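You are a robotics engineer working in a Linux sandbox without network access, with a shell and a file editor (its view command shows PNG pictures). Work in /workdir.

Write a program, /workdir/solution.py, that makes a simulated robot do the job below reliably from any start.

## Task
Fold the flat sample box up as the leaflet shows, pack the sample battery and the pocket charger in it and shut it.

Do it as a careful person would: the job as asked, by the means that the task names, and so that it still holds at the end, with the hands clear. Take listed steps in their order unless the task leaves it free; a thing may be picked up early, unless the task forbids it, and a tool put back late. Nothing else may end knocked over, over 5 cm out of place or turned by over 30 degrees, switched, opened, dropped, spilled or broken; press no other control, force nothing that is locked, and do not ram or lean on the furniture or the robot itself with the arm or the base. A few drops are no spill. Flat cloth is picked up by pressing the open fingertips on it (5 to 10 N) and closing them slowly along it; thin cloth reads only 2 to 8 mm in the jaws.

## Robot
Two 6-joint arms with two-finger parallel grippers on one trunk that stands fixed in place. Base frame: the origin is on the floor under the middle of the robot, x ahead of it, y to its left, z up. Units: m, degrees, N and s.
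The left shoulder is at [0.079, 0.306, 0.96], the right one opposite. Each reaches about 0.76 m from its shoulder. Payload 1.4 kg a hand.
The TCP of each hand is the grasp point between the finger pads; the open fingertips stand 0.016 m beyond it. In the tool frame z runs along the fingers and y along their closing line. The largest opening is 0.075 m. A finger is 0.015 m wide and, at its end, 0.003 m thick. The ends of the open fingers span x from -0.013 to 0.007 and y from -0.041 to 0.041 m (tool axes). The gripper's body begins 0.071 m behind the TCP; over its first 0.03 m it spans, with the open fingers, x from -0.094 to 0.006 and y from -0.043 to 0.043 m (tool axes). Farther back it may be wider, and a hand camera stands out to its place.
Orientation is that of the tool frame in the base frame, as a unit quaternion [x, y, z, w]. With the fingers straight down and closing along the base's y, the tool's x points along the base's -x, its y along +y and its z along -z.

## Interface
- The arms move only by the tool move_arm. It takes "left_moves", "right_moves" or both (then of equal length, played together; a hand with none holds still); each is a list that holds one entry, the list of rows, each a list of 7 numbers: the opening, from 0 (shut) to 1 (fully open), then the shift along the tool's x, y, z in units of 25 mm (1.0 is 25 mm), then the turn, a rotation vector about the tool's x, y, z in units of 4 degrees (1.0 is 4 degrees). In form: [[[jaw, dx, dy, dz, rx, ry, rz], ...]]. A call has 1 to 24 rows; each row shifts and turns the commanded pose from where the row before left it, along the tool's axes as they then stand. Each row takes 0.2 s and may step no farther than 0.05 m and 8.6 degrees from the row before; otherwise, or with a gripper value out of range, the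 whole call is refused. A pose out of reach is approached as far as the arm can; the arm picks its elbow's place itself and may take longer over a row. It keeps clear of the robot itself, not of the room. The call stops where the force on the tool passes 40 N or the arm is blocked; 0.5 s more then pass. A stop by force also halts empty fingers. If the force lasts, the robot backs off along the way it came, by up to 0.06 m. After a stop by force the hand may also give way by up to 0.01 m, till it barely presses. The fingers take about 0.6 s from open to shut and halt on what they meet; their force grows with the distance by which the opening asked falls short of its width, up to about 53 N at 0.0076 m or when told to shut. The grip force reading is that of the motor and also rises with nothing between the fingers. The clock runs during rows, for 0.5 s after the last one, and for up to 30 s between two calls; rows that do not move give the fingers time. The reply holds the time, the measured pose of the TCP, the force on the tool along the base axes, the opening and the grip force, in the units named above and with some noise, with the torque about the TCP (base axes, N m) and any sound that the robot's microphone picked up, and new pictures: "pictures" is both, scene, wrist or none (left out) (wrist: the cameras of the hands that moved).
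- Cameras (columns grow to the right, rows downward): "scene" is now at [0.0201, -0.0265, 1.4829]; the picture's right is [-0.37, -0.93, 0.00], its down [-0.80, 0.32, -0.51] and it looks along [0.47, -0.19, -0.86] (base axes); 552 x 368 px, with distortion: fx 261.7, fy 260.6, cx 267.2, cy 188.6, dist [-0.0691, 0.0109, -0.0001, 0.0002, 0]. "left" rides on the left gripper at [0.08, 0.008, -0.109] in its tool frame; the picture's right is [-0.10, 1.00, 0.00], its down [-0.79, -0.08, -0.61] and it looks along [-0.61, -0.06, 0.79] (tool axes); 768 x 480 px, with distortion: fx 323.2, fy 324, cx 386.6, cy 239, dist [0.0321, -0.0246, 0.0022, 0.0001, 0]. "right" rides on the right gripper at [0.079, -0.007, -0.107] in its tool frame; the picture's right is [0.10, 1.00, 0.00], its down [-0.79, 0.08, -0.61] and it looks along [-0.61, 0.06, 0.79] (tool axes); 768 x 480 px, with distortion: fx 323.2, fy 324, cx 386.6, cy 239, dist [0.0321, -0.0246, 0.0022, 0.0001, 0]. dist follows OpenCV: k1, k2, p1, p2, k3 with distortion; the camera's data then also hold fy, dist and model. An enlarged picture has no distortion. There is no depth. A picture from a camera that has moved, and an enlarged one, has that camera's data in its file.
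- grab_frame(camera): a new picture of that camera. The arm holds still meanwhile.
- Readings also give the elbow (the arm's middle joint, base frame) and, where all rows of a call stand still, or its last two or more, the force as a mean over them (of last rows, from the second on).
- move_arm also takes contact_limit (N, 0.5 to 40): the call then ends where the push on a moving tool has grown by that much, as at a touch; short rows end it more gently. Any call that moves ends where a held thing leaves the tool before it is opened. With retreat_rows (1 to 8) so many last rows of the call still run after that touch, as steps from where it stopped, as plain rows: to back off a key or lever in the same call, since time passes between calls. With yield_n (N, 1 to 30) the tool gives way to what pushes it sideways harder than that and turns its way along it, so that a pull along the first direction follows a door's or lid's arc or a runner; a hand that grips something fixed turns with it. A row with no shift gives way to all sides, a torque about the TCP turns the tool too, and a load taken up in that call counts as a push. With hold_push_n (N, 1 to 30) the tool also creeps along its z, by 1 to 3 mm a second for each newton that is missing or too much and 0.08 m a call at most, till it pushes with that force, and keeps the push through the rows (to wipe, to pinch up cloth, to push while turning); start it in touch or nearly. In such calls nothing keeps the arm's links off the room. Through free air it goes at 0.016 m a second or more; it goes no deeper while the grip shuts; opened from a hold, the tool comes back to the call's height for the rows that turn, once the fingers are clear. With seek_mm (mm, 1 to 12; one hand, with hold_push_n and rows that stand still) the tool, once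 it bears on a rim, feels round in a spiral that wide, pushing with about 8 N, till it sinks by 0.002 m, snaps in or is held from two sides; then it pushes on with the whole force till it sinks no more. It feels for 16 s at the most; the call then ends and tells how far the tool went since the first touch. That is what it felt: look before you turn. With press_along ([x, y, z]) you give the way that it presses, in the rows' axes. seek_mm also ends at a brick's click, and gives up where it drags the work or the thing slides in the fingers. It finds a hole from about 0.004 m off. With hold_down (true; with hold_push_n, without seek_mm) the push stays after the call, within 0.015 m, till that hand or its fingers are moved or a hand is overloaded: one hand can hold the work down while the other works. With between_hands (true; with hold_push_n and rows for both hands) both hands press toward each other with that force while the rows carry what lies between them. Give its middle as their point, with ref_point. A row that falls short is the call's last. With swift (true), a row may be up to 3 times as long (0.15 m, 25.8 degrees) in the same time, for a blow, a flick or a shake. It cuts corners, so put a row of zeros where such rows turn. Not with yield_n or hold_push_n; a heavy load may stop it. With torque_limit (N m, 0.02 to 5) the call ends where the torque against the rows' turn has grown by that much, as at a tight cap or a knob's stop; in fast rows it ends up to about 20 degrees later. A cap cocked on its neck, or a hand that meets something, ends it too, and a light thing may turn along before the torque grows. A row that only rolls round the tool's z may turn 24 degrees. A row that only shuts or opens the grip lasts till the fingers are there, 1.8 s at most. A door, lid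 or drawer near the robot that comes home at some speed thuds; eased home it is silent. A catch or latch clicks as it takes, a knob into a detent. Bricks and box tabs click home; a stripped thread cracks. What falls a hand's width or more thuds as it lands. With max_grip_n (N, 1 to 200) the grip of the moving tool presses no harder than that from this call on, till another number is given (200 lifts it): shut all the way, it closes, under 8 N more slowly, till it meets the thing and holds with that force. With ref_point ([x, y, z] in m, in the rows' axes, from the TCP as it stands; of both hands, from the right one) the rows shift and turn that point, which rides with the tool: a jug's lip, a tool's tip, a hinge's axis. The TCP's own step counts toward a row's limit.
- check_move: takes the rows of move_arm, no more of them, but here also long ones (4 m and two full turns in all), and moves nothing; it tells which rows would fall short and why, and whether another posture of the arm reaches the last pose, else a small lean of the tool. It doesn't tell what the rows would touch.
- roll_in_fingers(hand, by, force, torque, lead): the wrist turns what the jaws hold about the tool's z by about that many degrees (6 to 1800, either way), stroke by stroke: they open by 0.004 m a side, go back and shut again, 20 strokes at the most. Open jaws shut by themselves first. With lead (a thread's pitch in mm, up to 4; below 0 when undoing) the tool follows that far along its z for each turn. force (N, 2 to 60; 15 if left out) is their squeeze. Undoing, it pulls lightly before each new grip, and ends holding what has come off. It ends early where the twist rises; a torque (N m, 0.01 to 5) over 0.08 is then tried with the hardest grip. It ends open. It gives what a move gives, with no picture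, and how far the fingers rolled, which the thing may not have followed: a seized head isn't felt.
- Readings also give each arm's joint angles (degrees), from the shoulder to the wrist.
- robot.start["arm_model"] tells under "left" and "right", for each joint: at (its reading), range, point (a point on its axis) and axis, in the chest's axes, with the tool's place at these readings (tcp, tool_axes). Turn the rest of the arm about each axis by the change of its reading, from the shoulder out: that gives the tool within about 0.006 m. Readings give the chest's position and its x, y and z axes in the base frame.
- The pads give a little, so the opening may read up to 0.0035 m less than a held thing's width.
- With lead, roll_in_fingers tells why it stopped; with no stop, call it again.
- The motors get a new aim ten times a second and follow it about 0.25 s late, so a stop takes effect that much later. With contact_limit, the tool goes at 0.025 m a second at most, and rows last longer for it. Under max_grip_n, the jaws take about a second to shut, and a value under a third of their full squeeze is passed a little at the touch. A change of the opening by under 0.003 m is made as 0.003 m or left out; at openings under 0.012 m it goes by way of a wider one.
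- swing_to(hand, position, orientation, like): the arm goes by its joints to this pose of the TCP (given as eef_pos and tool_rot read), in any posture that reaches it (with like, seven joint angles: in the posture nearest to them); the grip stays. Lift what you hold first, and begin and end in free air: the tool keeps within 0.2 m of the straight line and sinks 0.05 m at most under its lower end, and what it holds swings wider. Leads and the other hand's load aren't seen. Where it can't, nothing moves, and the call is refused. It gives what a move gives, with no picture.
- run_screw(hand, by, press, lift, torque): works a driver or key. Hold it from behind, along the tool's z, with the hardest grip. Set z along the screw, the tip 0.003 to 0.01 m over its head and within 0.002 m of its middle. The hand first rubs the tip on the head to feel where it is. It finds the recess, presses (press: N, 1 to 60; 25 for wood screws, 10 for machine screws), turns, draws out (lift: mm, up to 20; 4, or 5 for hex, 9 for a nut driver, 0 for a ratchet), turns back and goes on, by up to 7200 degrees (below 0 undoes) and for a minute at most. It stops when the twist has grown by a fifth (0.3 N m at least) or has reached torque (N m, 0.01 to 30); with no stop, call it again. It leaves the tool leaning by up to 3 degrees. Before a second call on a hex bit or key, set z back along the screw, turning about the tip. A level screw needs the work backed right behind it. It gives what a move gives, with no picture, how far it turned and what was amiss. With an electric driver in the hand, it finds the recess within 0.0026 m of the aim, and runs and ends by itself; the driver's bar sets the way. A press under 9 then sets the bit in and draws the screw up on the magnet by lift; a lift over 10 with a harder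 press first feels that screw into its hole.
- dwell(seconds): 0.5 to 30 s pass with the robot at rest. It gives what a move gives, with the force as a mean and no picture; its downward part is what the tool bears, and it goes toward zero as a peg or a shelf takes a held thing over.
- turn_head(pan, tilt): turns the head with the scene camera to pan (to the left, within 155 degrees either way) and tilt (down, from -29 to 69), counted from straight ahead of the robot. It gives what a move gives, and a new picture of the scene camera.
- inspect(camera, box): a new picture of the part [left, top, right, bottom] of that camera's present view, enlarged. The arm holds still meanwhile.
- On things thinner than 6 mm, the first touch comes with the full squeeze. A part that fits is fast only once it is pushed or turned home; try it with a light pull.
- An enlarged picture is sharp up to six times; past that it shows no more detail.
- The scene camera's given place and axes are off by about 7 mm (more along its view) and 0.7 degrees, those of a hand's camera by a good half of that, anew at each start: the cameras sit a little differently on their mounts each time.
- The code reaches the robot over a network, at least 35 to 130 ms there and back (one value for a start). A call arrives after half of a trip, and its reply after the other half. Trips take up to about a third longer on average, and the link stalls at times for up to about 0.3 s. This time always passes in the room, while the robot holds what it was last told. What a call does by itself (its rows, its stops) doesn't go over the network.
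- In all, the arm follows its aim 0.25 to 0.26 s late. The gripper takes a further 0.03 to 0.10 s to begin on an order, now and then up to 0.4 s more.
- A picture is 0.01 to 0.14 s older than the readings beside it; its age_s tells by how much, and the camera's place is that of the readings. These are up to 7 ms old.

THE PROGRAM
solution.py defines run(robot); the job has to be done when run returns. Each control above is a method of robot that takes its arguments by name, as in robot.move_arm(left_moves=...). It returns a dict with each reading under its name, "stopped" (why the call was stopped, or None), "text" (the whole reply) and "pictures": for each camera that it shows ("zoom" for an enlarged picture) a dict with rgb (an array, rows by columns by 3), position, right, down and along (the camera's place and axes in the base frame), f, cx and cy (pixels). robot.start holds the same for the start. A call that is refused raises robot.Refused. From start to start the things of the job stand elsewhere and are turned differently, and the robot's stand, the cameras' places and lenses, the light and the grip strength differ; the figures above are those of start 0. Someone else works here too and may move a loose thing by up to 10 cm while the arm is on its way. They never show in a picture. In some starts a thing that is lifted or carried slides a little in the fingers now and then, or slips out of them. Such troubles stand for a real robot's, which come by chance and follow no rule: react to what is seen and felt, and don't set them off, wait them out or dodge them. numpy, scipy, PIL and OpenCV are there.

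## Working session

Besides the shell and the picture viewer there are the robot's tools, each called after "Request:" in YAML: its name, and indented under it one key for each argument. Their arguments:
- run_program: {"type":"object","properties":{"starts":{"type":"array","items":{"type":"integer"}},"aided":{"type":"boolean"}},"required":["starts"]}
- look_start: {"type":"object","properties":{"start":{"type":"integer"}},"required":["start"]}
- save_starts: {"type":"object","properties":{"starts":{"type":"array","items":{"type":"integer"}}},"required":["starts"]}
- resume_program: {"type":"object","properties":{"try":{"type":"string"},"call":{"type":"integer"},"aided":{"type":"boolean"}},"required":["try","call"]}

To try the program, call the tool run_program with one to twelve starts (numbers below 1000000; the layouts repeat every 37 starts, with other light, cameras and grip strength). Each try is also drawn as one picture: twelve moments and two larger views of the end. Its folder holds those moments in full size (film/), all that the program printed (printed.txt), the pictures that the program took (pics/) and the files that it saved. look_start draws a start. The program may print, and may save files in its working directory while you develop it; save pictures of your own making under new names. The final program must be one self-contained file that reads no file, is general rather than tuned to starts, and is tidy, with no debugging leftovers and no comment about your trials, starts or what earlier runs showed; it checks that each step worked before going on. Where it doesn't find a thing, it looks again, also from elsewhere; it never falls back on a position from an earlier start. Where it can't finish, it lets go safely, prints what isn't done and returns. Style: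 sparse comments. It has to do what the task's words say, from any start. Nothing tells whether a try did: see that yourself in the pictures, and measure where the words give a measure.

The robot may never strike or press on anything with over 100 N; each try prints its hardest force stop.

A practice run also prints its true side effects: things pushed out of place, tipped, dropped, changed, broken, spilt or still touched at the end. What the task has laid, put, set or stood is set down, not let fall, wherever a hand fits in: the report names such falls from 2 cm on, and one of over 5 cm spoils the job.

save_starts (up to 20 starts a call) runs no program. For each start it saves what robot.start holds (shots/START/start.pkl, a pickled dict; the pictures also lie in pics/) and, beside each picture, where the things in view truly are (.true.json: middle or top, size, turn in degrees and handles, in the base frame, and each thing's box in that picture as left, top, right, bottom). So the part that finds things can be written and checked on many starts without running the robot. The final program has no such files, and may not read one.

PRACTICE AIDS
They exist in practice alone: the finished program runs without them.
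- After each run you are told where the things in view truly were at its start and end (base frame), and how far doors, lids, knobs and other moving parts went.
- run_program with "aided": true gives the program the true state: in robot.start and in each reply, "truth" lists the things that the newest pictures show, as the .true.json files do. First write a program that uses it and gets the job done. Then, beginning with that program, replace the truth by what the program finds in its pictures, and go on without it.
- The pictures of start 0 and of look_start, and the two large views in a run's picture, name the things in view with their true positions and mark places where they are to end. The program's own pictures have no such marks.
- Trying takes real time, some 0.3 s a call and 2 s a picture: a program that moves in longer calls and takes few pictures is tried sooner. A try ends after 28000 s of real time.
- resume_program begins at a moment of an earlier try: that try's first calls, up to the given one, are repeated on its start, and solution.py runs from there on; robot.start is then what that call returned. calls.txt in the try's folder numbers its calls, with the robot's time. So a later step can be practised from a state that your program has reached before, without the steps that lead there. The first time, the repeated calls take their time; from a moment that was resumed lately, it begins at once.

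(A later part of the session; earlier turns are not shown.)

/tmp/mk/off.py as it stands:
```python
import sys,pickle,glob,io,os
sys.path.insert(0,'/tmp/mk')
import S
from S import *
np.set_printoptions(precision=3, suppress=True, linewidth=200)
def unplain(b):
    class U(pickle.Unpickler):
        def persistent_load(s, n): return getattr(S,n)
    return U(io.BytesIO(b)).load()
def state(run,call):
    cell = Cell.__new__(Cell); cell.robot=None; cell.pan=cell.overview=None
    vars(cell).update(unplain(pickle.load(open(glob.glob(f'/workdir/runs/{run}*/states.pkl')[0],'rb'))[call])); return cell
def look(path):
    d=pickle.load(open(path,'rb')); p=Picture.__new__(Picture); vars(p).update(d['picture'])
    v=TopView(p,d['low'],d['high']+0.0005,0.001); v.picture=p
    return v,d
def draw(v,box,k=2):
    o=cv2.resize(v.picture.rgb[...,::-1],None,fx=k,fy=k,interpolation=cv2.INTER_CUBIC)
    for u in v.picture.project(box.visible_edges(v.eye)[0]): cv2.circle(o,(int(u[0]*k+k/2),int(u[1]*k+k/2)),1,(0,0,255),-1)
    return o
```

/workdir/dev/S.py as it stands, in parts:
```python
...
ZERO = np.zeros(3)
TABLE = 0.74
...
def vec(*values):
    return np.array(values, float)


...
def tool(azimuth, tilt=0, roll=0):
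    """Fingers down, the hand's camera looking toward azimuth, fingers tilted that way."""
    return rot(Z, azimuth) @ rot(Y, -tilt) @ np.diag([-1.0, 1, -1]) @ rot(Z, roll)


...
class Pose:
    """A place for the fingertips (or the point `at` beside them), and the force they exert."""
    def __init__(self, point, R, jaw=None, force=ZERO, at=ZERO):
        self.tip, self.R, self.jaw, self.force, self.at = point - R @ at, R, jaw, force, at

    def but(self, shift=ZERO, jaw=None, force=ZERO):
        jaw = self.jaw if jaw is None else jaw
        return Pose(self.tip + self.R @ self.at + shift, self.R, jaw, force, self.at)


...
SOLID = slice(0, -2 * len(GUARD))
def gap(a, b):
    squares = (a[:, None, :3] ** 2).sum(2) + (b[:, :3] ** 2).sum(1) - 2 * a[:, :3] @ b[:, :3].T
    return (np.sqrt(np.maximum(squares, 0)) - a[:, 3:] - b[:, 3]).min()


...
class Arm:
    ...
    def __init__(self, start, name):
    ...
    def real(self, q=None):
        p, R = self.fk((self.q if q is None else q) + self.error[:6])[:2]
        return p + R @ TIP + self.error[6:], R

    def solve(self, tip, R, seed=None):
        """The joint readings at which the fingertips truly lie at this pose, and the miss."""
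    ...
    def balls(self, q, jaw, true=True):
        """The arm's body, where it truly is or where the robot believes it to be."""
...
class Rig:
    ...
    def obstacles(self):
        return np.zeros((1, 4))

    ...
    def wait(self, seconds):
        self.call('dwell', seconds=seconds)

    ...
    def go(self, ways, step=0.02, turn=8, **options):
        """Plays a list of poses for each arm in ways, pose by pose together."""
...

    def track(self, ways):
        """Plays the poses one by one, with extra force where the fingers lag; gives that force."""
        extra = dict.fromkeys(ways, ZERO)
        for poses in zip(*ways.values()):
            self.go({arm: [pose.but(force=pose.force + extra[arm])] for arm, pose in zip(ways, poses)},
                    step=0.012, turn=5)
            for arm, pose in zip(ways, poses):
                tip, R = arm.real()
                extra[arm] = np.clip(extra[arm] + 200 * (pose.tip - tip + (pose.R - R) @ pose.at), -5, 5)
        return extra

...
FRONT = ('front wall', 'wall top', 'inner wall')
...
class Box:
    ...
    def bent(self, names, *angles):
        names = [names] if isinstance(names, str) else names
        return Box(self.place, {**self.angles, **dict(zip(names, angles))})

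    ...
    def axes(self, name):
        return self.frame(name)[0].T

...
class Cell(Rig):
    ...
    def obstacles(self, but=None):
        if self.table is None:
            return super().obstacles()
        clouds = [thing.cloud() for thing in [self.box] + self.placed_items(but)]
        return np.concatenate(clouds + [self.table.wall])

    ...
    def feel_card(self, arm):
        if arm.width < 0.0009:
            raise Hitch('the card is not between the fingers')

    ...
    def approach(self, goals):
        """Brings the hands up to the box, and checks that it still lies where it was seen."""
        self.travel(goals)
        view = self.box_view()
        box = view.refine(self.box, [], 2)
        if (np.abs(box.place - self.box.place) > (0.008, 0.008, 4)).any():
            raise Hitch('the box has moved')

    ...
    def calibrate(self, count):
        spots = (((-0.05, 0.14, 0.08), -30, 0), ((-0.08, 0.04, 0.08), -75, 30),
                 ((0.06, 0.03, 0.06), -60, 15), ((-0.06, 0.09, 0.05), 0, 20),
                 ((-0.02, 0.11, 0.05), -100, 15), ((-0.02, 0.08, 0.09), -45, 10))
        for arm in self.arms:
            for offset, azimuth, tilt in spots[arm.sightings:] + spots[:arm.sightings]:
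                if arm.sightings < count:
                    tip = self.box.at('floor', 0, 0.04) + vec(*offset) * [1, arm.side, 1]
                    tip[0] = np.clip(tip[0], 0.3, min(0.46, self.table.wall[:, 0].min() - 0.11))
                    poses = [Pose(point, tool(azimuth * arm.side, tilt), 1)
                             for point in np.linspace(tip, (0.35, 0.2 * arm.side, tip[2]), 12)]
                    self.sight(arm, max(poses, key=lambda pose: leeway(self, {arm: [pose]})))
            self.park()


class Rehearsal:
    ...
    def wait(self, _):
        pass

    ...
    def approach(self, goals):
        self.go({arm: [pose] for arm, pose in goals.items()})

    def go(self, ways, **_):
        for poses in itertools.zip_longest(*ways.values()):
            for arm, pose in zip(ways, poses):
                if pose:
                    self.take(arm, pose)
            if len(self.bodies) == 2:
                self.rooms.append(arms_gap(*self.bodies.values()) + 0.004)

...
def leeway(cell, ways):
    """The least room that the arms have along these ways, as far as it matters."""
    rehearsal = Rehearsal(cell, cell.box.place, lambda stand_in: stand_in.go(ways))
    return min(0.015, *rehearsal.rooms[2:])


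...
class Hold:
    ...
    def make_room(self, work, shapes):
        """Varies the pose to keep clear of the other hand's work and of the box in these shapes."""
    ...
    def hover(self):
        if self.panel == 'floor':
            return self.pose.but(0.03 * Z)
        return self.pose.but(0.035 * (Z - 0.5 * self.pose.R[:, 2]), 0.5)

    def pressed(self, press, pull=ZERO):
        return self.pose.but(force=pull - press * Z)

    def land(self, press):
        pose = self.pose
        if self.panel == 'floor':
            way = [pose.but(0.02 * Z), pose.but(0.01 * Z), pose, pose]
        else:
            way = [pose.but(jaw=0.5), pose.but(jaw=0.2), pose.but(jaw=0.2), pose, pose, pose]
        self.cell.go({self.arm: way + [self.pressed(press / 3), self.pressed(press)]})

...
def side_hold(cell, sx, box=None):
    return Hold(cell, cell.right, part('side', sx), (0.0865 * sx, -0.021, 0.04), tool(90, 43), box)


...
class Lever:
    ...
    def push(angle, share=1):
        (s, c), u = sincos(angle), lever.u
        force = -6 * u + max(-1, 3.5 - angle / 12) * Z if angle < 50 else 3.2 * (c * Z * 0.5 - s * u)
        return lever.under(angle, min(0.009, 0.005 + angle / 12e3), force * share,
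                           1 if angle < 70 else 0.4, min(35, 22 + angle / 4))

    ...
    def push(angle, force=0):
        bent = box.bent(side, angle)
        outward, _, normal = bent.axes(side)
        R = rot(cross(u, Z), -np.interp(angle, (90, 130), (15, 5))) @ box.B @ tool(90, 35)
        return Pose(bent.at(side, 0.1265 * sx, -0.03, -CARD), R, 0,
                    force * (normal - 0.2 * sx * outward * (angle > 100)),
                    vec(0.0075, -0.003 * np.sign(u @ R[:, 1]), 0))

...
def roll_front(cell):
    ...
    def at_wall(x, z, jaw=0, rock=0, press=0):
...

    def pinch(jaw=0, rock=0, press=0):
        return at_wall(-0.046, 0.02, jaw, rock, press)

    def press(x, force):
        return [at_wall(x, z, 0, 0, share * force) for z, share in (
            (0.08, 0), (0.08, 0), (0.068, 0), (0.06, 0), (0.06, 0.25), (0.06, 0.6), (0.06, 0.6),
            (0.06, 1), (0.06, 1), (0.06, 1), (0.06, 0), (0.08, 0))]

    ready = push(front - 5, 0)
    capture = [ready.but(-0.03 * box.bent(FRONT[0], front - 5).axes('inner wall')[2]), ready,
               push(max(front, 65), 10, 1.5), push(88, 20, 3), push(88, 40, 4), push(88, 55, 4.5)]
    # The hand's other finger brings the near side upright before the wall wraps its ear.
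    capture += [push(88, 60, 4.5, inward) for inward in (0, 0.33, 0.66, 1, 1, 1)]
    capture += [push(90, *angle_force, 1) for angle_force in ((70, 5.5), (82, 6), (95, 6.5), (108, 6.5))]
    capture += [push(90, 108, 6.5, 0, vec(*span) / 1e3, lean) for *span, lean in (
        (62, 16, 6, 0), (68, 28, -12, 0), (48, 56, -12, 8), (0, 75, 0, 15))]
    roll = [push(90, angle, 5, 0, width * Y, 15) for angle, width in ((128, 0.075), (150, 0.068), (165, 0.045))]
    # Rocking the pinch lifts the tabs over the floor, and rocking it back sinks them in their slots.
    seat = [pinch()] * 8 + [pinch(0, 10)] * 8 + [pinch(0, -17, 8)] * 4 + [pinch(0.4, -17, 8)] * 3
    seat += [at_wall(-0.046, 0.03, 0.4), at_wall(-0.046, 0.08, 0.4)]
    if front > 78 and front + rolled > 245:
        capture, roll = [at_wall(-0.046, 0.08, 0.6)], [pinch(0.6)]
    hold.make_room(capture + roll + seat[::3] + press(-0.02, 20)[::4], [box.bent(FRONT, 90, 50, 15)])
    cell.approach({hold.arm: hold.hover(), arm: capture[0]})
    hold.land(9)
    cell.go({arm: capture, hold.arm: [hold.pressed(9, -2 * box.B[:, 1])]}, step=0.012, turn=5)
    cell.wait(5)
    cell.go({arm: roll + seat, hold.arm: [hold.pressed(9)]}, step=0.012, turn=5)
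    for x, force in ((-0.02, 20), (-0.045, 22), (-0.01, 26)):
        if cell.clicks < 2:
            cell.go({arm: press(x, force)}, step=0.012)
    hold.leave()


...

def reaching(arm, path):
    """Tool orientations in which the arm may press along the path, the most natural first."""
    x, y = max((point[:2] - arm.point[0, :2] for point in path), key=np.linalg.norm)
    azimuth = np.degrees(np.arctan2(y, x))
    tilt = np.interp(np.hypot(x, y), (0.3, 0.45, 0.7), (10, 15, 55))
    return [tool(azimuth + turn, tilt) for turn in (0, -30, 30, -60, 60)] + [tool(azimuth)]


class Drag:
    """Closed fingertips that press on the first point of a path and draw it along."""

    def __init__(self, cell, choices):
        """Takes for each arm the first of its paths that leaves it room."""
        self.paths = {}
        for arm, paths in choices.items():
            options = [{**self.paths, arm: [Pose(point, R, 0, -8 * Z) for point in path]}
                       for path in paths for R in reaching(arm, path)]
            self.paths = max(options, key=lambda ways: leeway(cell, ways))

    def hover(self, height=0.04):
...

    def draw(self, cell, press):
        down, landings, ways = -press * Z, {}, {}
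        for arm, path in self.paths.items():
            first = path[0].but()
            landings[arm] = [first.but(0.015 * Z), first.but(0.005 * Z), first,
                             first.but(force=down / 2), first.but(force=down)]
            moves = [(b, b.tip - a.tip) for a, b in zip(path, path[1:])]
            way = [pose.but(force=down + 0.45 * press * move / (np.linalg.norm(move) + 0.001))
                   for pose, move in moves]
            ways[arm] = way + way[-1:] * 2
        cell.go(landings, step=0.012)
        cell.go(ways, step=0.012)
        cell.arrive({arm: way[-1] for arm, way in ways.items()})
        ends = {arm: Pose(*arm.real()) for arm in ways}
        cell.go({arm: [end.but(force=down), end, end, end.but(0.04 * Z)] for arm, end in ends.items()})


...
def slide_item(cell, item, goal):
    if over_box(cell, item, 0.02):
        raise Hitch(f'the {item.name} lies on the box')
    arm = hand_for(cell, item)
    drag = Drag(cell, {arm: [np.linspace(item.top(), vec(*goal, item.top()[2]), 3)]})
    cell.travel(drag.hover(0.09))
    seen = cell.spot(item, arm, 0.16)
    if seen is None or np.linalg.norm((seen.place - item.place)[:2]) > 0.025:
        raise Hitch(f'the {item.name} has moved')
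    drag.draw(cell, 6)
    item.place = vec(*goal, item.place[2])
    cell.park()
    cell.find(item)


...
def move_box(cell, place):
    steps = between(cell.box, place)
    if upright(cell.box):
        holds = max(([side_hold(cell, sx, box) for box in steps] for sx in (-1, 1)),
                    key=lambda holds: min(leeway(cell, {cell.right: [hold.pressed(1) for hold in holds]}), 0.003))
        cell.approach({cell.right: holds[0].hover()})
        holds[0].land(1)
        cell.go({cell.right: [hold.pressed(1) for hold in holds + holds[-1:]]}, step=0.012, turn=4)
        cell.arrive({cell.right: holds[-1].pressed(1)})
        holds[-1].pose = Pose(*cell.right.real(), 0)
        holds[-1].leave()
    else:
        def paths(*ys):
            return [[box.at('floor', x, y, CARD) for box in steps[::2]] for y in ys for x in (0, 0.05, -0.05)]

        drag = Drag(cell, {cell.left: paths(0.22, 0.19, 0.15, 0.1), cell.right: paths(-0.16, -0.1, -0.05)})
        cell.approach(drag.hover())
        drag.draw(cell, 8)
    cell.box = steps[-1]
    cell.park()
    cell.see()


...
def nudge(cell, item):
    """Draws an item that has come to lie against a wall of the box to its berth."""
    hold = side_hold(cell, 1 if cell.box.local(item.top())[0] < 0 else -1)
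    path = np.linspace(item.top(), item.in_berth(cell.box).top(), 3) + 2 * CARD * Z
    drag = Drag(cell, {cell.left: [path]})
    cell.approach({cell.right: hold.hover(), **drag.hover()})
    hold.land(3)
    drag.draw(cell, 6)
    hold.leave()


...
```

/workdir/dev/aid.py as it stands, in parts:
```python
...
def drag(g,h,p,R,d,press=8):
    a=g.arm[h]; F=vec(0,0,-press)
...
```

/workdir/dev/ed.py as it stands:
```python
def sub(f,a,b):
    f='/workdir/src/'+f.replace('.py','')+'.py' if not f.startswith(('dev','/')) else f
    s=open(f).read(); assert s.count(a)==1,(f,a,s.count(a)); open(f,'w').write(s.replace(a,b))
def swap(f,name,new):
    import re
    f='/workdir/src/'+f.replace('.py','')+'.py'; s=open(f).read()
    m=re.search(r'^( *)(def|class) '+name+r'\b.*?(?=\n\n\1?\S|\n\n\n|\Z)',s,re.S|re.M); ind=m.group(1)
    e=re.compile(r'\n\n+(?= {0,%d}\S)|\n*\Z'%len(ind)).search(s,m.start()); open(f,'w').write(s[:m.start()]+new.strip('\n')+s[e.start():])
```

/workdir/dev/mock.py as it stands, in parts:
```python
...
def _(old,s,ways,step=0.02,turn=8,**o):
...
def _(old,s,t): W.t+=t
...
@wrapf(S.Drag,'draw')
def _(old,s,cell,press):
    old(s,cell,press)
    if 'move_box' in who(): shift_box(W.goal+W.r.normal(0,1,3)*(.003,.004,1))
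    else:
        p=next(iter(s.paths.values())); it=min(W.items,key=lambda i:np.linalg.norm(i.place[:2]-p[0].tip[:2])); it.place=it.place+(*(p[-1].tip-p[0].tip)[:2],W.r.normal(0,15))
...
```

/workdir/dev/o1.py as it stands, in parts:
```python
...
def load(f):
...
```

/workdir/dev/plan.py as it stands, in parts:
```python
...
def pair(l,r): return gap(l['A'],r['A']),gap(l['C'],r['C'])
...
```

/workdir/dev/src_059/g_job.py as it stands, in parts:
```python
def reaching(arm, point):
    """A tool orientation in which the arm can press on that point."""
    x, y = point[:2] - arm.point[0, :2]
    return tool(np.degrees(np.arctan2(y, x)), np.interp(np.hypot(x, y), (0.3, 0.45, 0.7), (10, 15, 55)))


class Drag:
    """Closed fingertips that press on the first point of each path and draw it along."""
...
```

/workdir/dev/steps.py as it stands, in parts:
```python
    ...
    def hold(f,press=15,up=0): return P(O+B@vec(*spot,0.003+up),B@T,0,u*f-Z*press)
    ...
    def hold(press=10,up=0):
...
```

```bash
cd /workdir/dev; cat > w4.py <<'E'
from ed import *
swap('g_job','reaching','''
def reaching(arm, point):
    """Tool orientations for pressing on that point, the most natural first."""
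    x, y = point[:2] - arm.point[0, :2]
    return [tool(np.degrees(np.arctan2(y, x)) + turn, tilt, roll) for tilt in (12, 22, 30, 36, 43)
            for turn, roll in ((0, 0), (-40, 0), (40, 0), (0, 90), (0, -90))]
''')
sub('g_job','''        self.paths = {}
        for arm, paths in choices.items():
            options = [{**self.paths, arm: [Pose(point, R, 0, -8 * Z) for point in path]}
                       for path in paths for R in reaching(arm, path)]
            self.paths = max(options, key=lambda ways: leeway(cell, ways))
''','''        self.paths, self.down, obstacles = {}, -press * Z, cell.obstacles()

        def space(ways):
            first = ways[arm][0]
            body = arm.balls(arm.solve(first.tip, first.R)[0], 0)[SOLID]
            raised = obstacles[obstacles[:, 2] > TABLE + 0.025]
            return min(leeway(cell, ways), gap(body, raised) + 0.005)

        for arm, paths in choices.items():
            options = [{**self.paths, arm: [Pose(point, R, 0, self.down) for point in path]}
                       for path in paths for R in reaching(arm, path[0])]
            self.paths = roomy(options, space)
''')
sub('g_job','def __init__(self, cell, choices):','def __init__(self, cell, press, choices):')
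sub('g_job','''    def draw(self, cell, press):
        down, landings, ways = -press * Z, {}, {}
''','''    def draw(self, cell):
        down, landings, ways = self.down, {}, {}
''')
sub('g_job','force=down + 0.45 * press * move /','force=down - 0.45 * down[2] * move /')
sub('g_job','Drag(cell, {arm: [np.lin','Drag(cell, 5.5, {arm: [np.lin')
sub('g_job','''    drag.draw(cell, 6)
    item.place''','''    drag.draw(cell)
    item.place''')
sub('g_job','Drag(cell, {cell.left: paths(','Drag(cell, 8, {cell.left: paths(')
sub('g_job','drag.draw(cell, 8)','drag.draw(cell)')
sub('g_job','Drag(cell, {cell.left: [path]})','Drag(cell, 5.5, {cell.left: [path]})')
sub('g_job','drag.draw(cell, 6)','drag.draw(cell)')
sub('g_job','''        holds = max(([side_hold(cell, sx, box) for box in steps] for sx in (-1, 1)),
                    key=lambda holds: min(leeway(cell, {cell.right: [hold.pressed(1) for hold in holds]}), 0.003))
''','''        holds = roomy(([side_hold(cell, sx, box) for box in steps] for sx in (-1, 1)),
                      lambda holds: leeway(cell, {cell.right: [hold.pose for hold in holds]}), 0)
''')
sub('e_cell','max(poses, key=lambda pose: leeway(self, {arm: [pose]}))','roomy(poses, lambda pose: leeway(self, {arm: [pose]}))')
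sub('e_cell','''along these ways, as far as it matters."""''','''along these ways."""''')
sub('e_cell','''    return min(0.015, *rehearsal.rooms[2:])
''','''    return min(rehearsal.rooms[2:])


def roomy(options, space, enough=0.015):
    """The first option that leaves space enough, or else the one that leaves most."""
    tried = []
    for option in options:
        tried.append((space(option), option))
        if tried[-1][0] >= enough:
            break
    return max(tried, key=lambda pair: pair[0])[1]
''')
sub('/workdir/dev/mock.py','''def _(old,s,cell,press):
    old(s,cell,press)''','''def _(old,s,cell):
    old(s,cell)''')
E
python3 w4.py; cd ..; ./build; python3 - <<'E'
import json,numpy as np
for k in range(20):
    t={x['name']:x for x in json.load(open(f'/workdir/shots/{k}/pics/000_scene.true.json'))['things']}
    print(k,*[(t[n]['centre'][:2],round(np.hypot(t[n]['centre'][0]-.06,abs(t[n]['centre'][1])-.3),2)) for n in ('sample battery','pocket charger') if n in t],end=' | ')
E
pkill -f mock.py; cp dev/S.py dev/mock.py /tmp/mk/; cd /tmp/mk; export OMP_NUM_THREADS=1 OPENBLAS_NUM_THREADS=1;  (nohup nice python3 mock.py 23 17 0 9 11 18 1 $(seq 36 70) > /tmp/m1.txt 2>&1 &) ; cd /workdir; ./build "RESUME=('060_start9',237); Dev.trace=('roll_front',); Dev.shots=2; Dev.stop=lambda step: Dev.n>245"
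```

```text
0 ([0.548, 0.247], np.float64(0.49)) ([0.454, -0.44], np.float64(0.42)) | 1 ([0.401, 0.304], np.float64(0.34)) ([0.655, -0.461], np.float64(0.62)) | 2 ([0.42, 0.459], np.float64(0.39)) ([0.31, -0.4], np.float64(0.27)) | 3 ([0.371, 0.278], np.float64(0.31)) ([0.439, -0.416], np.float64(0.4)) | 4 ([0.515, 0.367], np.float64(0.46)) ([0.6, -0.266], np.float64(0.54)) | 5 ([0.291, 0.3], np.float64(0.23)) ([0.467, -0.303], np.float64(0.41)) | 6 ([0.393, 0.303], np.float64(0.33)) ([0.435, -0.411], np.float64(0.39)) | 7 ([0.533, 0.313], np.float64(0.47)) ([0.429, -0.445], np.float64(0.4)) | 8 ([0.294, 0.304], np.float64(0.23)) ([0.379, -0.41], np.float64(0.34)) | 9 ([0.462, 0.294], np.float64(0.4)) ([0.545, -0.33], np.float64(0.49)) | 10 ([0.366, 0.348], np.float64(0.31)) ([0.393, -0.251], np.float64(0.34)) | 11 ([0.59, 0.262], np.float64(0.53)) ([0.574, -0.478], np.float64(0.54)) | 12 ([0.464, 0.4], np.float64(0.42)) ([0.379, -0.251], np.float64(0.32)) | 13 ([0.445, 0.313], np.float64(0.39)) ([0.402, -0.354], np.float64(0.35)) | 14 ([0.531, 0.257], np.float64(0.47)) ([0.487, -0.346], np.float64(0.43)) | 15 ([0.47, 0.257], np.float64(0.41)) ([0.494, -0.391], np.float64(0.44)) | 16 ([0.464, 0.258], np.float64(0.41)) ([0.4, -0.449], np.float64(0.37)) | 17 ([0.578, 0.344], np.float64(0.52)) ([0.712, -0.331], np.float64(0.65)) | 18 ([0.406, 0.219], np.float64(0.36)) ([0.305, -0.402], np.float64(0.27)) | 19 ([0.551, 0.309], np.float64(0.49)) ([0.405, -0.255], np.float64(0.35)) | 
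```

Request:
resume_program:
  try: "060_start9"
  call: 237
  aided: true

```text
start 9: the program ran to its end; ended at 693 s after 107 calls; force stops 0; side effects: none; picture: runs/063_start9/film.png
truly, at the start (base frame, m): flat sample box middle [0.43, 0.001, 0.741], turned 123.0 degrees; sample battery middle [0.462, 0.294, 0.748], turned -111.0 degrees; flat sample box inside top [0.429, 0.0, 0.743], turned 123.0 degrees; pocket charger middle [0.545, -0.33, 0.749], turned -55.0 degrees; flat sample box right side middle [0.367, 0.098, 0.741], turned to 0.0 degrees (shut 90.0, open 0.0); flat sample box right back ear middle [0.289, 0.047, 0.741], turned to 0.0 degrees (shut 90.0, open 0.0); flat sample box right front ear middle [0.444, 0.148, 0.741], turned to -0.0 degrees (shut 90.0, open 0.0); flat sample box back wall middle [0.35, -0.051, 0.741], turned to -0.0 degrees (shut 90.0, open 0.0); flat sample box right lid wing middle [0.215, -0.016, 0.741], turned to 0.0 degrees (shut 90.0, open 0.0); flat sample box front wall middle [0.51, 0.053, 0.741], turned to -0.0 degrees (shut 90.0, open 0.0); flat sample box lid middle [0.274, -0.101, 0.741], turned to -0.0 degrees (shut 90.0, open 0.0); flat sample box wall top middle [0.537, 0.071, 0.741], turned to -0.0 degrees (shut 90.0, open 0.0); flat sample box inner wall middle [0.564, 0.088, 0.741], turned to -0.0 degrees (shut 90.0, open 0.0); flat sample box left side middle [0.493, -0.096, 0.741], turned to -0.0 degrees (shut 90.0, open 0.0); flat sample box left back ear middle [0.415, -0.146, 0.741], turned to 0.0 degrees (shut 90.0, open 0.0); flat sample box lid flap middle [0.202, -0.148, 0.741], turned to -0.0 degrees (shut 90.0, open 0.0)
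truly, at the end (base frame, m): flat sample box middle [0.381, 0.007, 0.742], turned 169.0 degrees; sample battery middle [0.48, 0.35, 0.748], turned -110.0 degrees; flat sample box inside top [0.38, 0.005, 0.743], turned 169.0 degrees; pocket charger middle [0.545, -0.33, 0.749], turned -55.0 degrees; flat sample box lid flap middle [0.328, -0.26, 0.742], turned to 0.0 degrees (shut 90.0, open 0.0); flat sample box lid middle [0.345, -0.176, 0.741], turned to -0.0 degrees (shut 90.0, open 0.0); flat sample box right lid wing middle [0.243, -0.159, 0.742], turned to 0.2 degrees (shut 90.0, open 0.0); flat sample box left lid wing middle [0.446, -0.199, 0.742], turned to 0.6 degrees (shut 90.0, open 0.0); flat sample box inner wall middle [0.402, 0.116, 0.821], turned to 1.4 degrees (shut 90.0, open 0.0)
truly, parts that move: flat sample box right side turns from 90 (shut) to 0 (open) degrees: 0 at the start, 0 to 134.7 on the way, 79 at the end; flat sample box right back ear turns from 90 (shut) to 0 (open) degrees: 0 at the start, -1.8 to 0 on the way, -1.1 at the end; flat sample box right front ear turns from 90 (shut) to 0 (open) degrees: -0 at the start, -1.8 to 150.4 on the way, 89.4 at the end; flat sample box back wall turns from 90 (shut) to 0 (open) degrees: -0 at the start, -0.7 to 0.2 on the way, 0 at the end; flat sample box right lid wing turns from 90 (shut) to 0 (open) degrees: 0 at the start, 0 to 0.2 on the way, 0.2 at the end; flat sample box front wall turns from 90 (shut) to 0 (open) degrees: -0 at the start, -0 to 91.3 on the way, 61.1 at the end; flat sample box lid turns from 90 (shut) to 0 (open) degrees: -0 at the start, -0 to 0.1 on the way, -0 at the end; flat sample box wall top turns from 90 (shut) to 0 (open) degrees: -0 at the start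, -0.1 to 44.6 on the way, 23.8 at the end
END box 0.381 -0.007 11 err(9,-1,-1.1) S+~76 S-~79 FE+~94 FE-~95 fr~59 top~7 in=1 344 calls
```

```bash
cd /workdir; dev/tr 063 L | cut -c1-175; ls runs/063_start9/pics/*zoom.png | wc -l
```

```text
[237 0s] ===== the inner wall
[249 600s] see 14 S+~75 S-~76 FE+~92 FE-=90(est 95) fr~50 top=1 in=1 1s
257 #2 R[-40 -140 69]d[0 -4 -1]F[0 0 0]w67.7 L[95 27 37]d[2 -4 3]F[0 -2 -9]w2.2 | 14 S+=90 S-=79 FE+=89 FE-=90 fr=55
259 #4 R[-42 -62 97]d[-2 0 1]F[5 4 -6]w74.5 L[95 27 37]d[1 -4 3]F[0 -2 -9]w2.2 | 14 S+=90 S-=79 FE+=90 FE-=91 fr=90 top=8 in=6
261 #6 R[-43 -63 78]d[-5 -20 -7]F[6 7 -10]w74.5 L[96 29 37]d[1 -4 3]F[0 -2 -9]w2.2 | 13 S+=90 S-=79 FE+=98 FE-=92 fr=91 top=13 in=9
263 #8 R[-48 -70 66]d[-11 -26 -17]F[4 6 -6]w66.6 L[95 28 37]d[1 -3 3]F[0 -2 -9]w2.2 | 12 S+=90 S-=79 FE+=99 FE-=92 fr=91 top=6 in=2
265 #10 R[-45 -69 66]d[-9 -25 -16]F[4 6 -5]w53.6 L[95 28 37]d[1 -3 3]F[0 -2 -10]w2.2 | 12 S+=90 S-=79 FE+=100 FE-=92 fr=91 top=6 in=2
267 #12 R[-45 -69 66]d[-8 -25 -16]F[4 6 -5]w53.6 L[95 28 37]d[1 -3 3]F[0 -2 -10]w2.2 | 12 S+=90 S-=79 FE+=100 FE-=92 fr=91 top=6 in=2
269 #14 R[-43 -71 50]d[-8 -35 -18]F[3 7 -7]w46.8 L[96 27 37]d[1 -3 3]F[0 -2 -9]w2.2 | 12 S+=91 S-=79 FE+=100 FE-=92 fr=91 top=2 in=2
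271 #16 R[-47 -73 38]d[-12 -38 -14]F[1 4 -5]w40.7 L[96 27 37]d[1 -3 3]F[0 -2 -9]w2.2 | 12 S+=91 S-=79 FE+=99 FE-=92 fr=91 top=7 in=4
273 #18 R[-55 -77 39]d[-19 -42 -13]F[1 4 -3]w74.2 L[95 28 37]d[1 -3 3]F[0 -2 -9]w2.2 | 12 S+=91 S-=79 FE+=100 FE-=92 fr=91 top=12 in=9
275 #20 R[-26 -76 42]d[8 -39 -10]F[-2 4 -2]w74.2 L[96 28 37]d[1 -3 3]F[1 -3 -10]w2.2 | 11 S+=91 S-=79 FE+=109 FE-=94 fr=91 top=22 in=8
278 #2 R[-33 -85 27]d[1 -39 2]F[1 2 -8]w67.7 L[97 29 36]d[1 -2 2]F[0 0 -9]w2.2 | 11 S+=91 S-=79 FE+=103 FE-=94 fr=91 top=22 in=7
280 #4 R[-41 -87 19]d[-6 -18 -1]F[0 2 -1]w0.0 L[96 28 36]d[1 -2 2]F[0 0 -9]w2.2 | 12 S+=91 S-=79 FE+=90 FE-=93 fr=90 top=22 in=9
282 #6 R[-41 -87 19]d[-6 -18 -1]F[0 2 0]w0.0 L[96 28 36]d[1 -2 2]F[0 0 -9]w2.2 | 12 S+=91 S-=79 FE+=90 FE-=93 fr=90 top=22 in=9
284 #8 R[-41 -87 19]d[-6 -18 -1]F[0 2 0]w0.0 L[96 28 36]d[1 -2 2]F[0 0 -9]w2.2 | 12 S+=91 S-=79 FE+=90 FE-=93 fr=90 top=22 in=9
286 #10 R[-41 -87 19]d[-6 -18 -1]F[0 2 0]w0.0 L[96 28 36]d[1 -2 2]F[0 0 -9]w2.2 | 12 S+=91 S-=79 FE+=90 FE-=93 fr=90 top=22 in=9
288 #12 R[-39 -78 17]d[-4 -9 -3]F[0 1 0]w0.0 L[96 28 36]d[1 -2 2]F[0 0 -9]w2.2 | 12 S+=91 S-=79 FE+=90 FE-=92 fr=90 top=16 in=5
290 #14 R[-40 -78 17]d[-5 -9 -3]F[1 1 0]w0.0 L[96 28 36]d[1 -2 2]F[0 0 -9]w2.2 | 12 S+=91 S-=79 FE+=90 FE-=92 fr=90 top=16 in=5
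292 #16 R[-40 -78 17]d[-5 -9 -3]F[1 1 0]w0.0 L[96 28 36]d[1 -2 2]F[0 0 -9]w2.2 | 12 S+=91 S-=79 FE+=90 FE-=92 fr=90 top=16 in=5
294 #18 R[-40 -78 17]d[-5 -9 -3]F[1 1 0]w0.0 L[96 28 36]d[1 -2 2]F[0 0 -9]w2.2 | 12 S+=91 S-=79 FE+=90 FE-=92 fr=90 top=16 in=5
296 #20 R[-41 -93 24]d[-6 -24 4]F[0 2 -9]w0.0 L[96 28 36]d[1 -2 2]F[0 0 -9]w2.2 | 12 S+=91 S-=79 FE+=104 FE-=97 fr=91 top=41 in=13
298 #22 R[-41 -93 24]d[-6 -24 4]F[0 2 -9]w0.0 L[96 28 36]d[1 -2 2]F[0 0 -9]w2.2 | 12 S+=91 S-=79 FE+=105 FE-=98 fr=91 top=42 in=12
300 #24 R[-38 -109 33]d[-4 -39 13]F[0 4 -12]w28.8 L[95 29 36]d[1 -2 2]F[0 0 -9]w2.2 | 11 S+=91 S-=79 FE+=115 FE-=98 fr=91 top=45 in=2
302 #26 R[-38 -109 33]d[-4 -39 13]F[0 4 -12]w28.8 L[95 29 36]d[1 -2 2]F[0 0 -9]w2.2 | 11 S+=91 S-=79 FE+=115 FE-=98 fr=91 top=45 in=2
304 #28 R[-37 -83 77]d[-1 -13 -3]F[0 2 1]w29.9 L[96 28 36]d[1 -2 2]F[0 -1 -10]w2.2 | 12 S+=91 S-=79 FE+=90 FE-=90 fr=88 top=22
306 #2 R[-13 -76 80]d[-4 -8 0]F[1 1 -1]w0.0 | 12 S+=91 S-=79 FE+=89 FE-=90 fr=80 top=24 in=2
308 #4 R[-8 -75 67]d[1 -7 7]F[1 1 -4]w0.0 | 12 S+=91 S-=79 FE+=89 FE-=90 fr=83 top=24 in=2
310 #6 R[-28 -82 44]d[-19 -13 -16]F[0 1 -5]w0.0 | 12 S+=91 S-=79 FE+=89 FE-=90 fr=82 top=27 in=3
312 #8 R[-29 -86 42]d[-20 -17 -18]F[-1 1 -12]w0.0 | 12 S+=91 S-=79 FE+=89 FE-=90 fr=78 top=31 in=5
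314 #10 R[-29 -86 42]d[-20 -17 -18]F[-1 1 -12]w0.0 | 12 S+=91 S-=79 FE+=89 FE-=90 fr=78 top=31 in=5
316 #12 R[-10 -77 77]d[-1 -8 -3]F[0 1 1]w0.0 | 12 S+=91 S-=79 FE+=89 FE-=90 fr=80 top=24 in=2
318 #2 R[-32 -77 80]d[2 -8 0]F[0 1 0]w0.0 | 12 S+=91 S-=79 FE+=89 FE-=90 fr=79 top=25 in=2
320 #4 R[-32 -77 67]d[2 -8 7]F[1 1 -5]w0.0 | 12 S+=91 S-=79 FE+=89 FE-=90 fr=82 top=25 in=2
322 #6 R[-59 -84 39]d[-25 -15 -21]F[0 1 -3]w0.0 | 12 S+=91 S-=79 FE+=89 FE-=90 fr=82 top=27 in=3
324 #8 R[-62 -88 37]d[-28 -19 -23]F[-1 0 -10]w0.0 | 12 S+=91 S-=79 FE+=89 FE-=90 fr=78 top=32 in=4
326 #10 R[-62 -88 37]d[-28 -19 -23]F[-1 0 -10]w0.0 | 12 S+=91 S-=79 FE+=89 FE-=90 fr=78 top=32 in=4
328 #12 R[-35 -76 77]d[-1 -8 -3]F[0 1 1]w0.0 | 12 S+=91 S-=79 FE+=89 FE-=90 fr=80 top=24 in=2
330 #2 R[-4 -76 81]d[-5 -8 1]F[1 1 -2]w0.0 | 12 S+=91 S-=79 FE+=89 FE-=90 fr=80 top=24 in=2
332 #4 R[3 -76 67]d[2 -7 7]F[1 1 -4]w0.0 | 12 S+=91 S-=79 FE+=89 FE-=90 fr=84 top=24 in=2
334 #6 R[-16 -83 43]d[-17 -14 -17]F[-1 1 -9]w0.0 | 12 S+=91 S-=79 FE+=89 FE-=90 fr=82 top=27 in=4
336 #8 R[-18 -94 39]d[-19 -26 -21]F[-2 2 -17]w0.0 | 12 S+=91 S-=79 FE+=89 FE-=90 fr=70 top=38 in=7
338 #10 R[-18 -95 39]d[-19 -26 -21]F[-2 2 -17]w0.0 | 12 S+=91 S-=79 FE+=89 FE-=90 fr=70 top=38 in=7
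340 #12 R[-1 -78 77]d[-2 -9 -3]F[0 1 1]w0.0 | 12 S+=91 S-=79 FE+=89 FE-=90 fr=79 top=25 in=2
[344 693s] see 11 S+~76 S-~79 FE+~94 FE-~95 fr~59 top~7 in=1 3s
[344 693s] ===== the inner wall
51
```

```bash
cd /workdir/dev; cat > w5.py <<'E'
from ed import *
swap('b_rig','track','''
    def track(self, ways, patience=1):
        """Plays the poses one by one, with extra force where the fingers lag; gives that force."""
        extra = dict.fromkeys(ways, ZERO)
        for poses in zip(*ways.values()):
            for _ in range(patience):
                self.go({arm: [pose.but(force=pose.force + extra[arm])] for arm, pose in zip(ways, poses)},
                        step=0.012, turn=5)
                lags = [pose.tip - arm.real()[0] + (pose.R - arm.real()[1]) @ pose.at
                        for arm, pose in zip(ways, poses)]
                extra = {arm: np.clip(extra[arm] + 200 * lag, -5, 5) for arm, lag in zip(ways, lags)}
                if np.abs(lags).max() < 0.005:
                    break
        return extra
''')
sub('e_cell','def track(self, ways):','def track(self, ways, patience=1):')
sub('f_folds','''    capture = [ready.but(-0.03 * box.bent(FRONT[0], front - 5).axes('inner wall')[2]), ready,
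               push(max(front, 65), 10, 1.5), push(88, 20, 3), push(88, 40, 4), push(88, 55, 4.5)]
    # The hand's other finger brings the near side upright before the wall wraps its ear.
    capture += [push(88, 60, 4.5, inward) for inward in (0, 0.33, 0.66, 1, 1, 1)]
    capture += [push(90, *angle_force, 1) for angle_force in ((70, 5.5), (82, 6), (95, 6.5), (108, 6.5))]
    capture += [push(90, 108, 6.5, 0, vec(*span) / 1e3, lean) for *span, lean in (
        (62, 16, 6, 0), (68, 28, -12, 0), (48, 56, -12, 8), (0, 75, 0, 15))]
''','''    lead = [ready.but(-0.03 * box.bent(FRONT[0], front - 5).axes('inner wall')[2]), ready,
            push(max(front, 65), 10, 1.5)]
    capture = [push(90, *angle_force) for angle_force in ((15, 3), (26, 4), (37, 4.3), (48, 4.5), (58, 4.5))]
    # The hand's other finger brings the near side upright before the wall wraps its ear.
    capture += [push(90, 60, 4.5, inward) for inward in (0.5, 1, 1)]
    capture += [push(90, *angle_force, 1) for angle_force in ((70, 5), (82, 5.5), (95, 5.5), (108, 5.5))]
    swing = [push(90, 108, 5.5, 0, vec(*span) / 1e3, lean) for *span, lean in (
        (62, 16, 6, 0), (68, 28, -12, 0), (48, 56, -12, 8), (0, 75, 0, 15))]
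''')
sub('f_folds','''    seat = [pinch()] * 8 + [pinch(0, 10)] * 8''','''    seat = [pinch(0, 10)] * 8''')
sub('f_folds','''        capture, roll = [at_wall(-0.046, 0.08, 0.6)], [pinch(0.6)]
    hold.make_room(capture + roll + seat[::3] + press(-0.02, 20)[::4], [box.bent(FRONT, 90, 50, 15)])
    cell.approach({hold.arm: hold.hover(), arm: capture[0]})
    hold.land(9)
    cell.go({arm: capture, hold.arm: [hold.pressed(9, -2 * box.B[:, 1])]}, step=0.012, turn=5)
    cell.wait(5)
    cell.go({arm: roll + seat, hold.arm: [hold.pressed(9)]}, step=0.012, turn=5)
''','''        lead, capture, swing, roll = [at_wall(-0.046, 0.08, 0.6)], [], [], [pinch(0.6)]
    hold.make_room(lead + capture + swing + roll + seat[::3] + press(-0.02, 20)[::4], [box.bent(FRONT, 90, 50, 15)])
    cell.approach({hold.arm: hold.hover(), arm: lead[0]})
    hold.land(9)
    cell.go({arm: lead, hold.arm: [hold.pressed(11, -2.5 * box.B[:, 1])]}, step=0.012, turn=5)
    extra = cell.track({arm: capture}, 3)[arm]
    if swing:
        cell.go({arm: [pose.but(force=pose.force + extra) for pose in swing]}, step=0.012, turn=5)
        cell.wait(5)
    cell.go({arm: roll + [pinch()] * 8, hold.arm: [hold.pressed(9)]}, step=0.012, turn=5)
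    cell.feel_card(arm)
    cell.go({arm: seat}, step=0.012, turn=5)
''')
E
python3 w5.py; cd ..; ./build "RESUME=('060_start9',237); Dev.trace=('roll_front',); Dev.shots=2; Dev.stop=lambda step: Dev.n>245"
```

```text
(no output)
```

Request:
resume_program:
  try: "060_start9"
  call: 237
  aided: true

```text
start 9: the program ran to its end; ended at 713 s after 136 calls; force stops 0; side effects: none; picture: runs/064_start9/film.png
truly, at the start (base frame, m): flat sample box middle [0.43, 0.001, 0.741], turned 123.0 degrees; sample battery middle [0.462, 0.294, 0.748], turned -111.0 degrees; flat sample box inside top [0.429, 0.0, 0.743], turned 123.0 degrees; pocket charger middle [0.545, -0.33, 0.749], turned -55.0 degrees; flat sample box right side middle [0.367, 0.098, 0.741], turned to 0.0 degrees (shut 90.0, open 0.0); flat sample box right back ear middle [0.289, 0.047, 0.741], turned to 0.0 degrees (shut 90.0, open 0.0); flat sample box right front ear middle [0.444, 0.148, 0.741], turned to -0.0 degrees (shut 90.0, open 0.0); flat sample box back wall middle [0.35, -0.051, 0.741], turned to -0.0 degrees (shut 90.0, open 0.0); flat sample box right lid wing middle [0.215, -0.016, 0.741], turned to 0.0 degrees (shut 90.0, open 0.0); flat sample box front wall middle [0.51, 0.053, 0.741], turned to -0.0 degrees (shut 90.0, open 0.0); flat sample box lid middle [0.274, -0.101, 0.741], turned to -0.0 degrees (shut 90.0, open 0.0); flat sample box wall top middle [0.537, 0.071, 0.741], turned to -0.0 degrees (shut 90.0, open 0.0); flat sample box inner wall middle [0.564, 0.088, 0.741], turned to -0.0 degrees (shut 90.0, open 0.0); flat sample box left side middle [0.493, -0.096, 0.741], turned to -0.0 degrees (shut 90.0, open 0.0); flat sample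 box left back ear middle [0.415, -0.146, 0.741], turned to 0.0 degrees (shut 90.0, open 0.0); flat sample box lid flap middle [0.202, -0.148, 0.741], turned to -0.0 degrees (shut 90.0, open 0.0)
truly, at the end (base frame, m): flat sample box middle [0.439, -0.249, 0.75], turned 164.0 degrees; sample battery middle [0.48, 0.35, 0.748], turned -110.0 degrees; flat sample box inside top [0.439, -0.25, 0.751], turned 164.0 degrees; pocket charger middle [0.545, -0.33, 0.749], turned -55.0 degrees; flat sample box lid flap middle [0.361, -0.509, 0.763], turned to 1.3 degrees (shut 90.0, open 0.0); flat sample box right lid wing middle [0.287, -0.401, 0.746], turned to 1.2 degrees (shut 90.0, open 0.0); flat sample box lid middle [0.386, -0.427, 0.755], turned to 6.5 degrees (shut 90.0, open 0.0); flat sample box right back ear middle [0.315, -0.308, 0.767], turned to -1.2 degrees (shut 90.0, open 0.0); flat sample box left lid wing middle [0.484, -0.459, 0.765], turned to 1.2 degrees (shut 90.0, open 0.0); flat sample box back wall middle [0.412, -0.341, 0.75], turned to -1.6 degrees (shut 90.0, open 0.0); flat sample box left back ear middle [0.501, -0.363, 0.787], turned to -0.3 degrees (shut 90.0, open 0.0); flat sample box right side middle [0.341, -0.22, 0.766], turned to 61.7 degrees (shut 90.0, open 0.0); flat sample box left side middle [0.527, -0.274, 0.786], turned to 75.0 degrees (shut 90.0, open 0.0); flat sample box right front ear middle [0.383, -0.164, 0.782], turned to 85.8 degrees (shut 90.0, open 0.0); flat sample box left front ear middle [0.517, -0.205, 0.79], turned to 88.2 degrees (shut 90.0, open 0.0)
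truly, parts that move: flat sample box right side turns from 90 (shut) to 0 (open) degrees: 0 at the start, 0 to 92 on the way, 61.7 at the end; flat sample box right back ear turns from 90 (shut) to 0 (open) degrees: 0 at the start, -1.3 to 0 on the way, -1.2 at the end; flat sample box right front ear turns from 90 (shut) to 0 (open) degrees: -0 at the start, -0 to 96.9 on the way, 85.8 at the end; flat sample box back wall turns from 90 (shut) to 0 (open) degrees: -0 at the start, -1.6 to 0.3 on the way, -1.6 at the end; flat sample box right lid wing turns from 90 (shut) to 0 (open) degrees: 0 at the start, 0 to 1.2 on the way, 1.2 at the end; flat sample box front wall turns from 90 (shut) to 0 (open) degrees: -0 at the start, -0 to 90.6 on the way, 19.5 at the end; flat sample box lid turns from 90 (shut) to 0 (open) degrees: -0 at the start, -0.3 to 8.2 on the way, 6.5 at the end; flat sample box wall top turns from 90 (shut) to 0 (open) degrees: -0 at the start, -7.3 to 86.6 on the way, 20.4 at the end
Hitch: stopped in row 13 (right hand): the arm was blocked; the commanded pose is now the measured one
END box 0.439 0.249 16 err(21,4,-0.9) TILT5 S+=75 S-=62(est 49) FE+=88 FE-=86 fr~10 top~22 in~15 bk=-2 lid=6(est 0) 373 calls
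```

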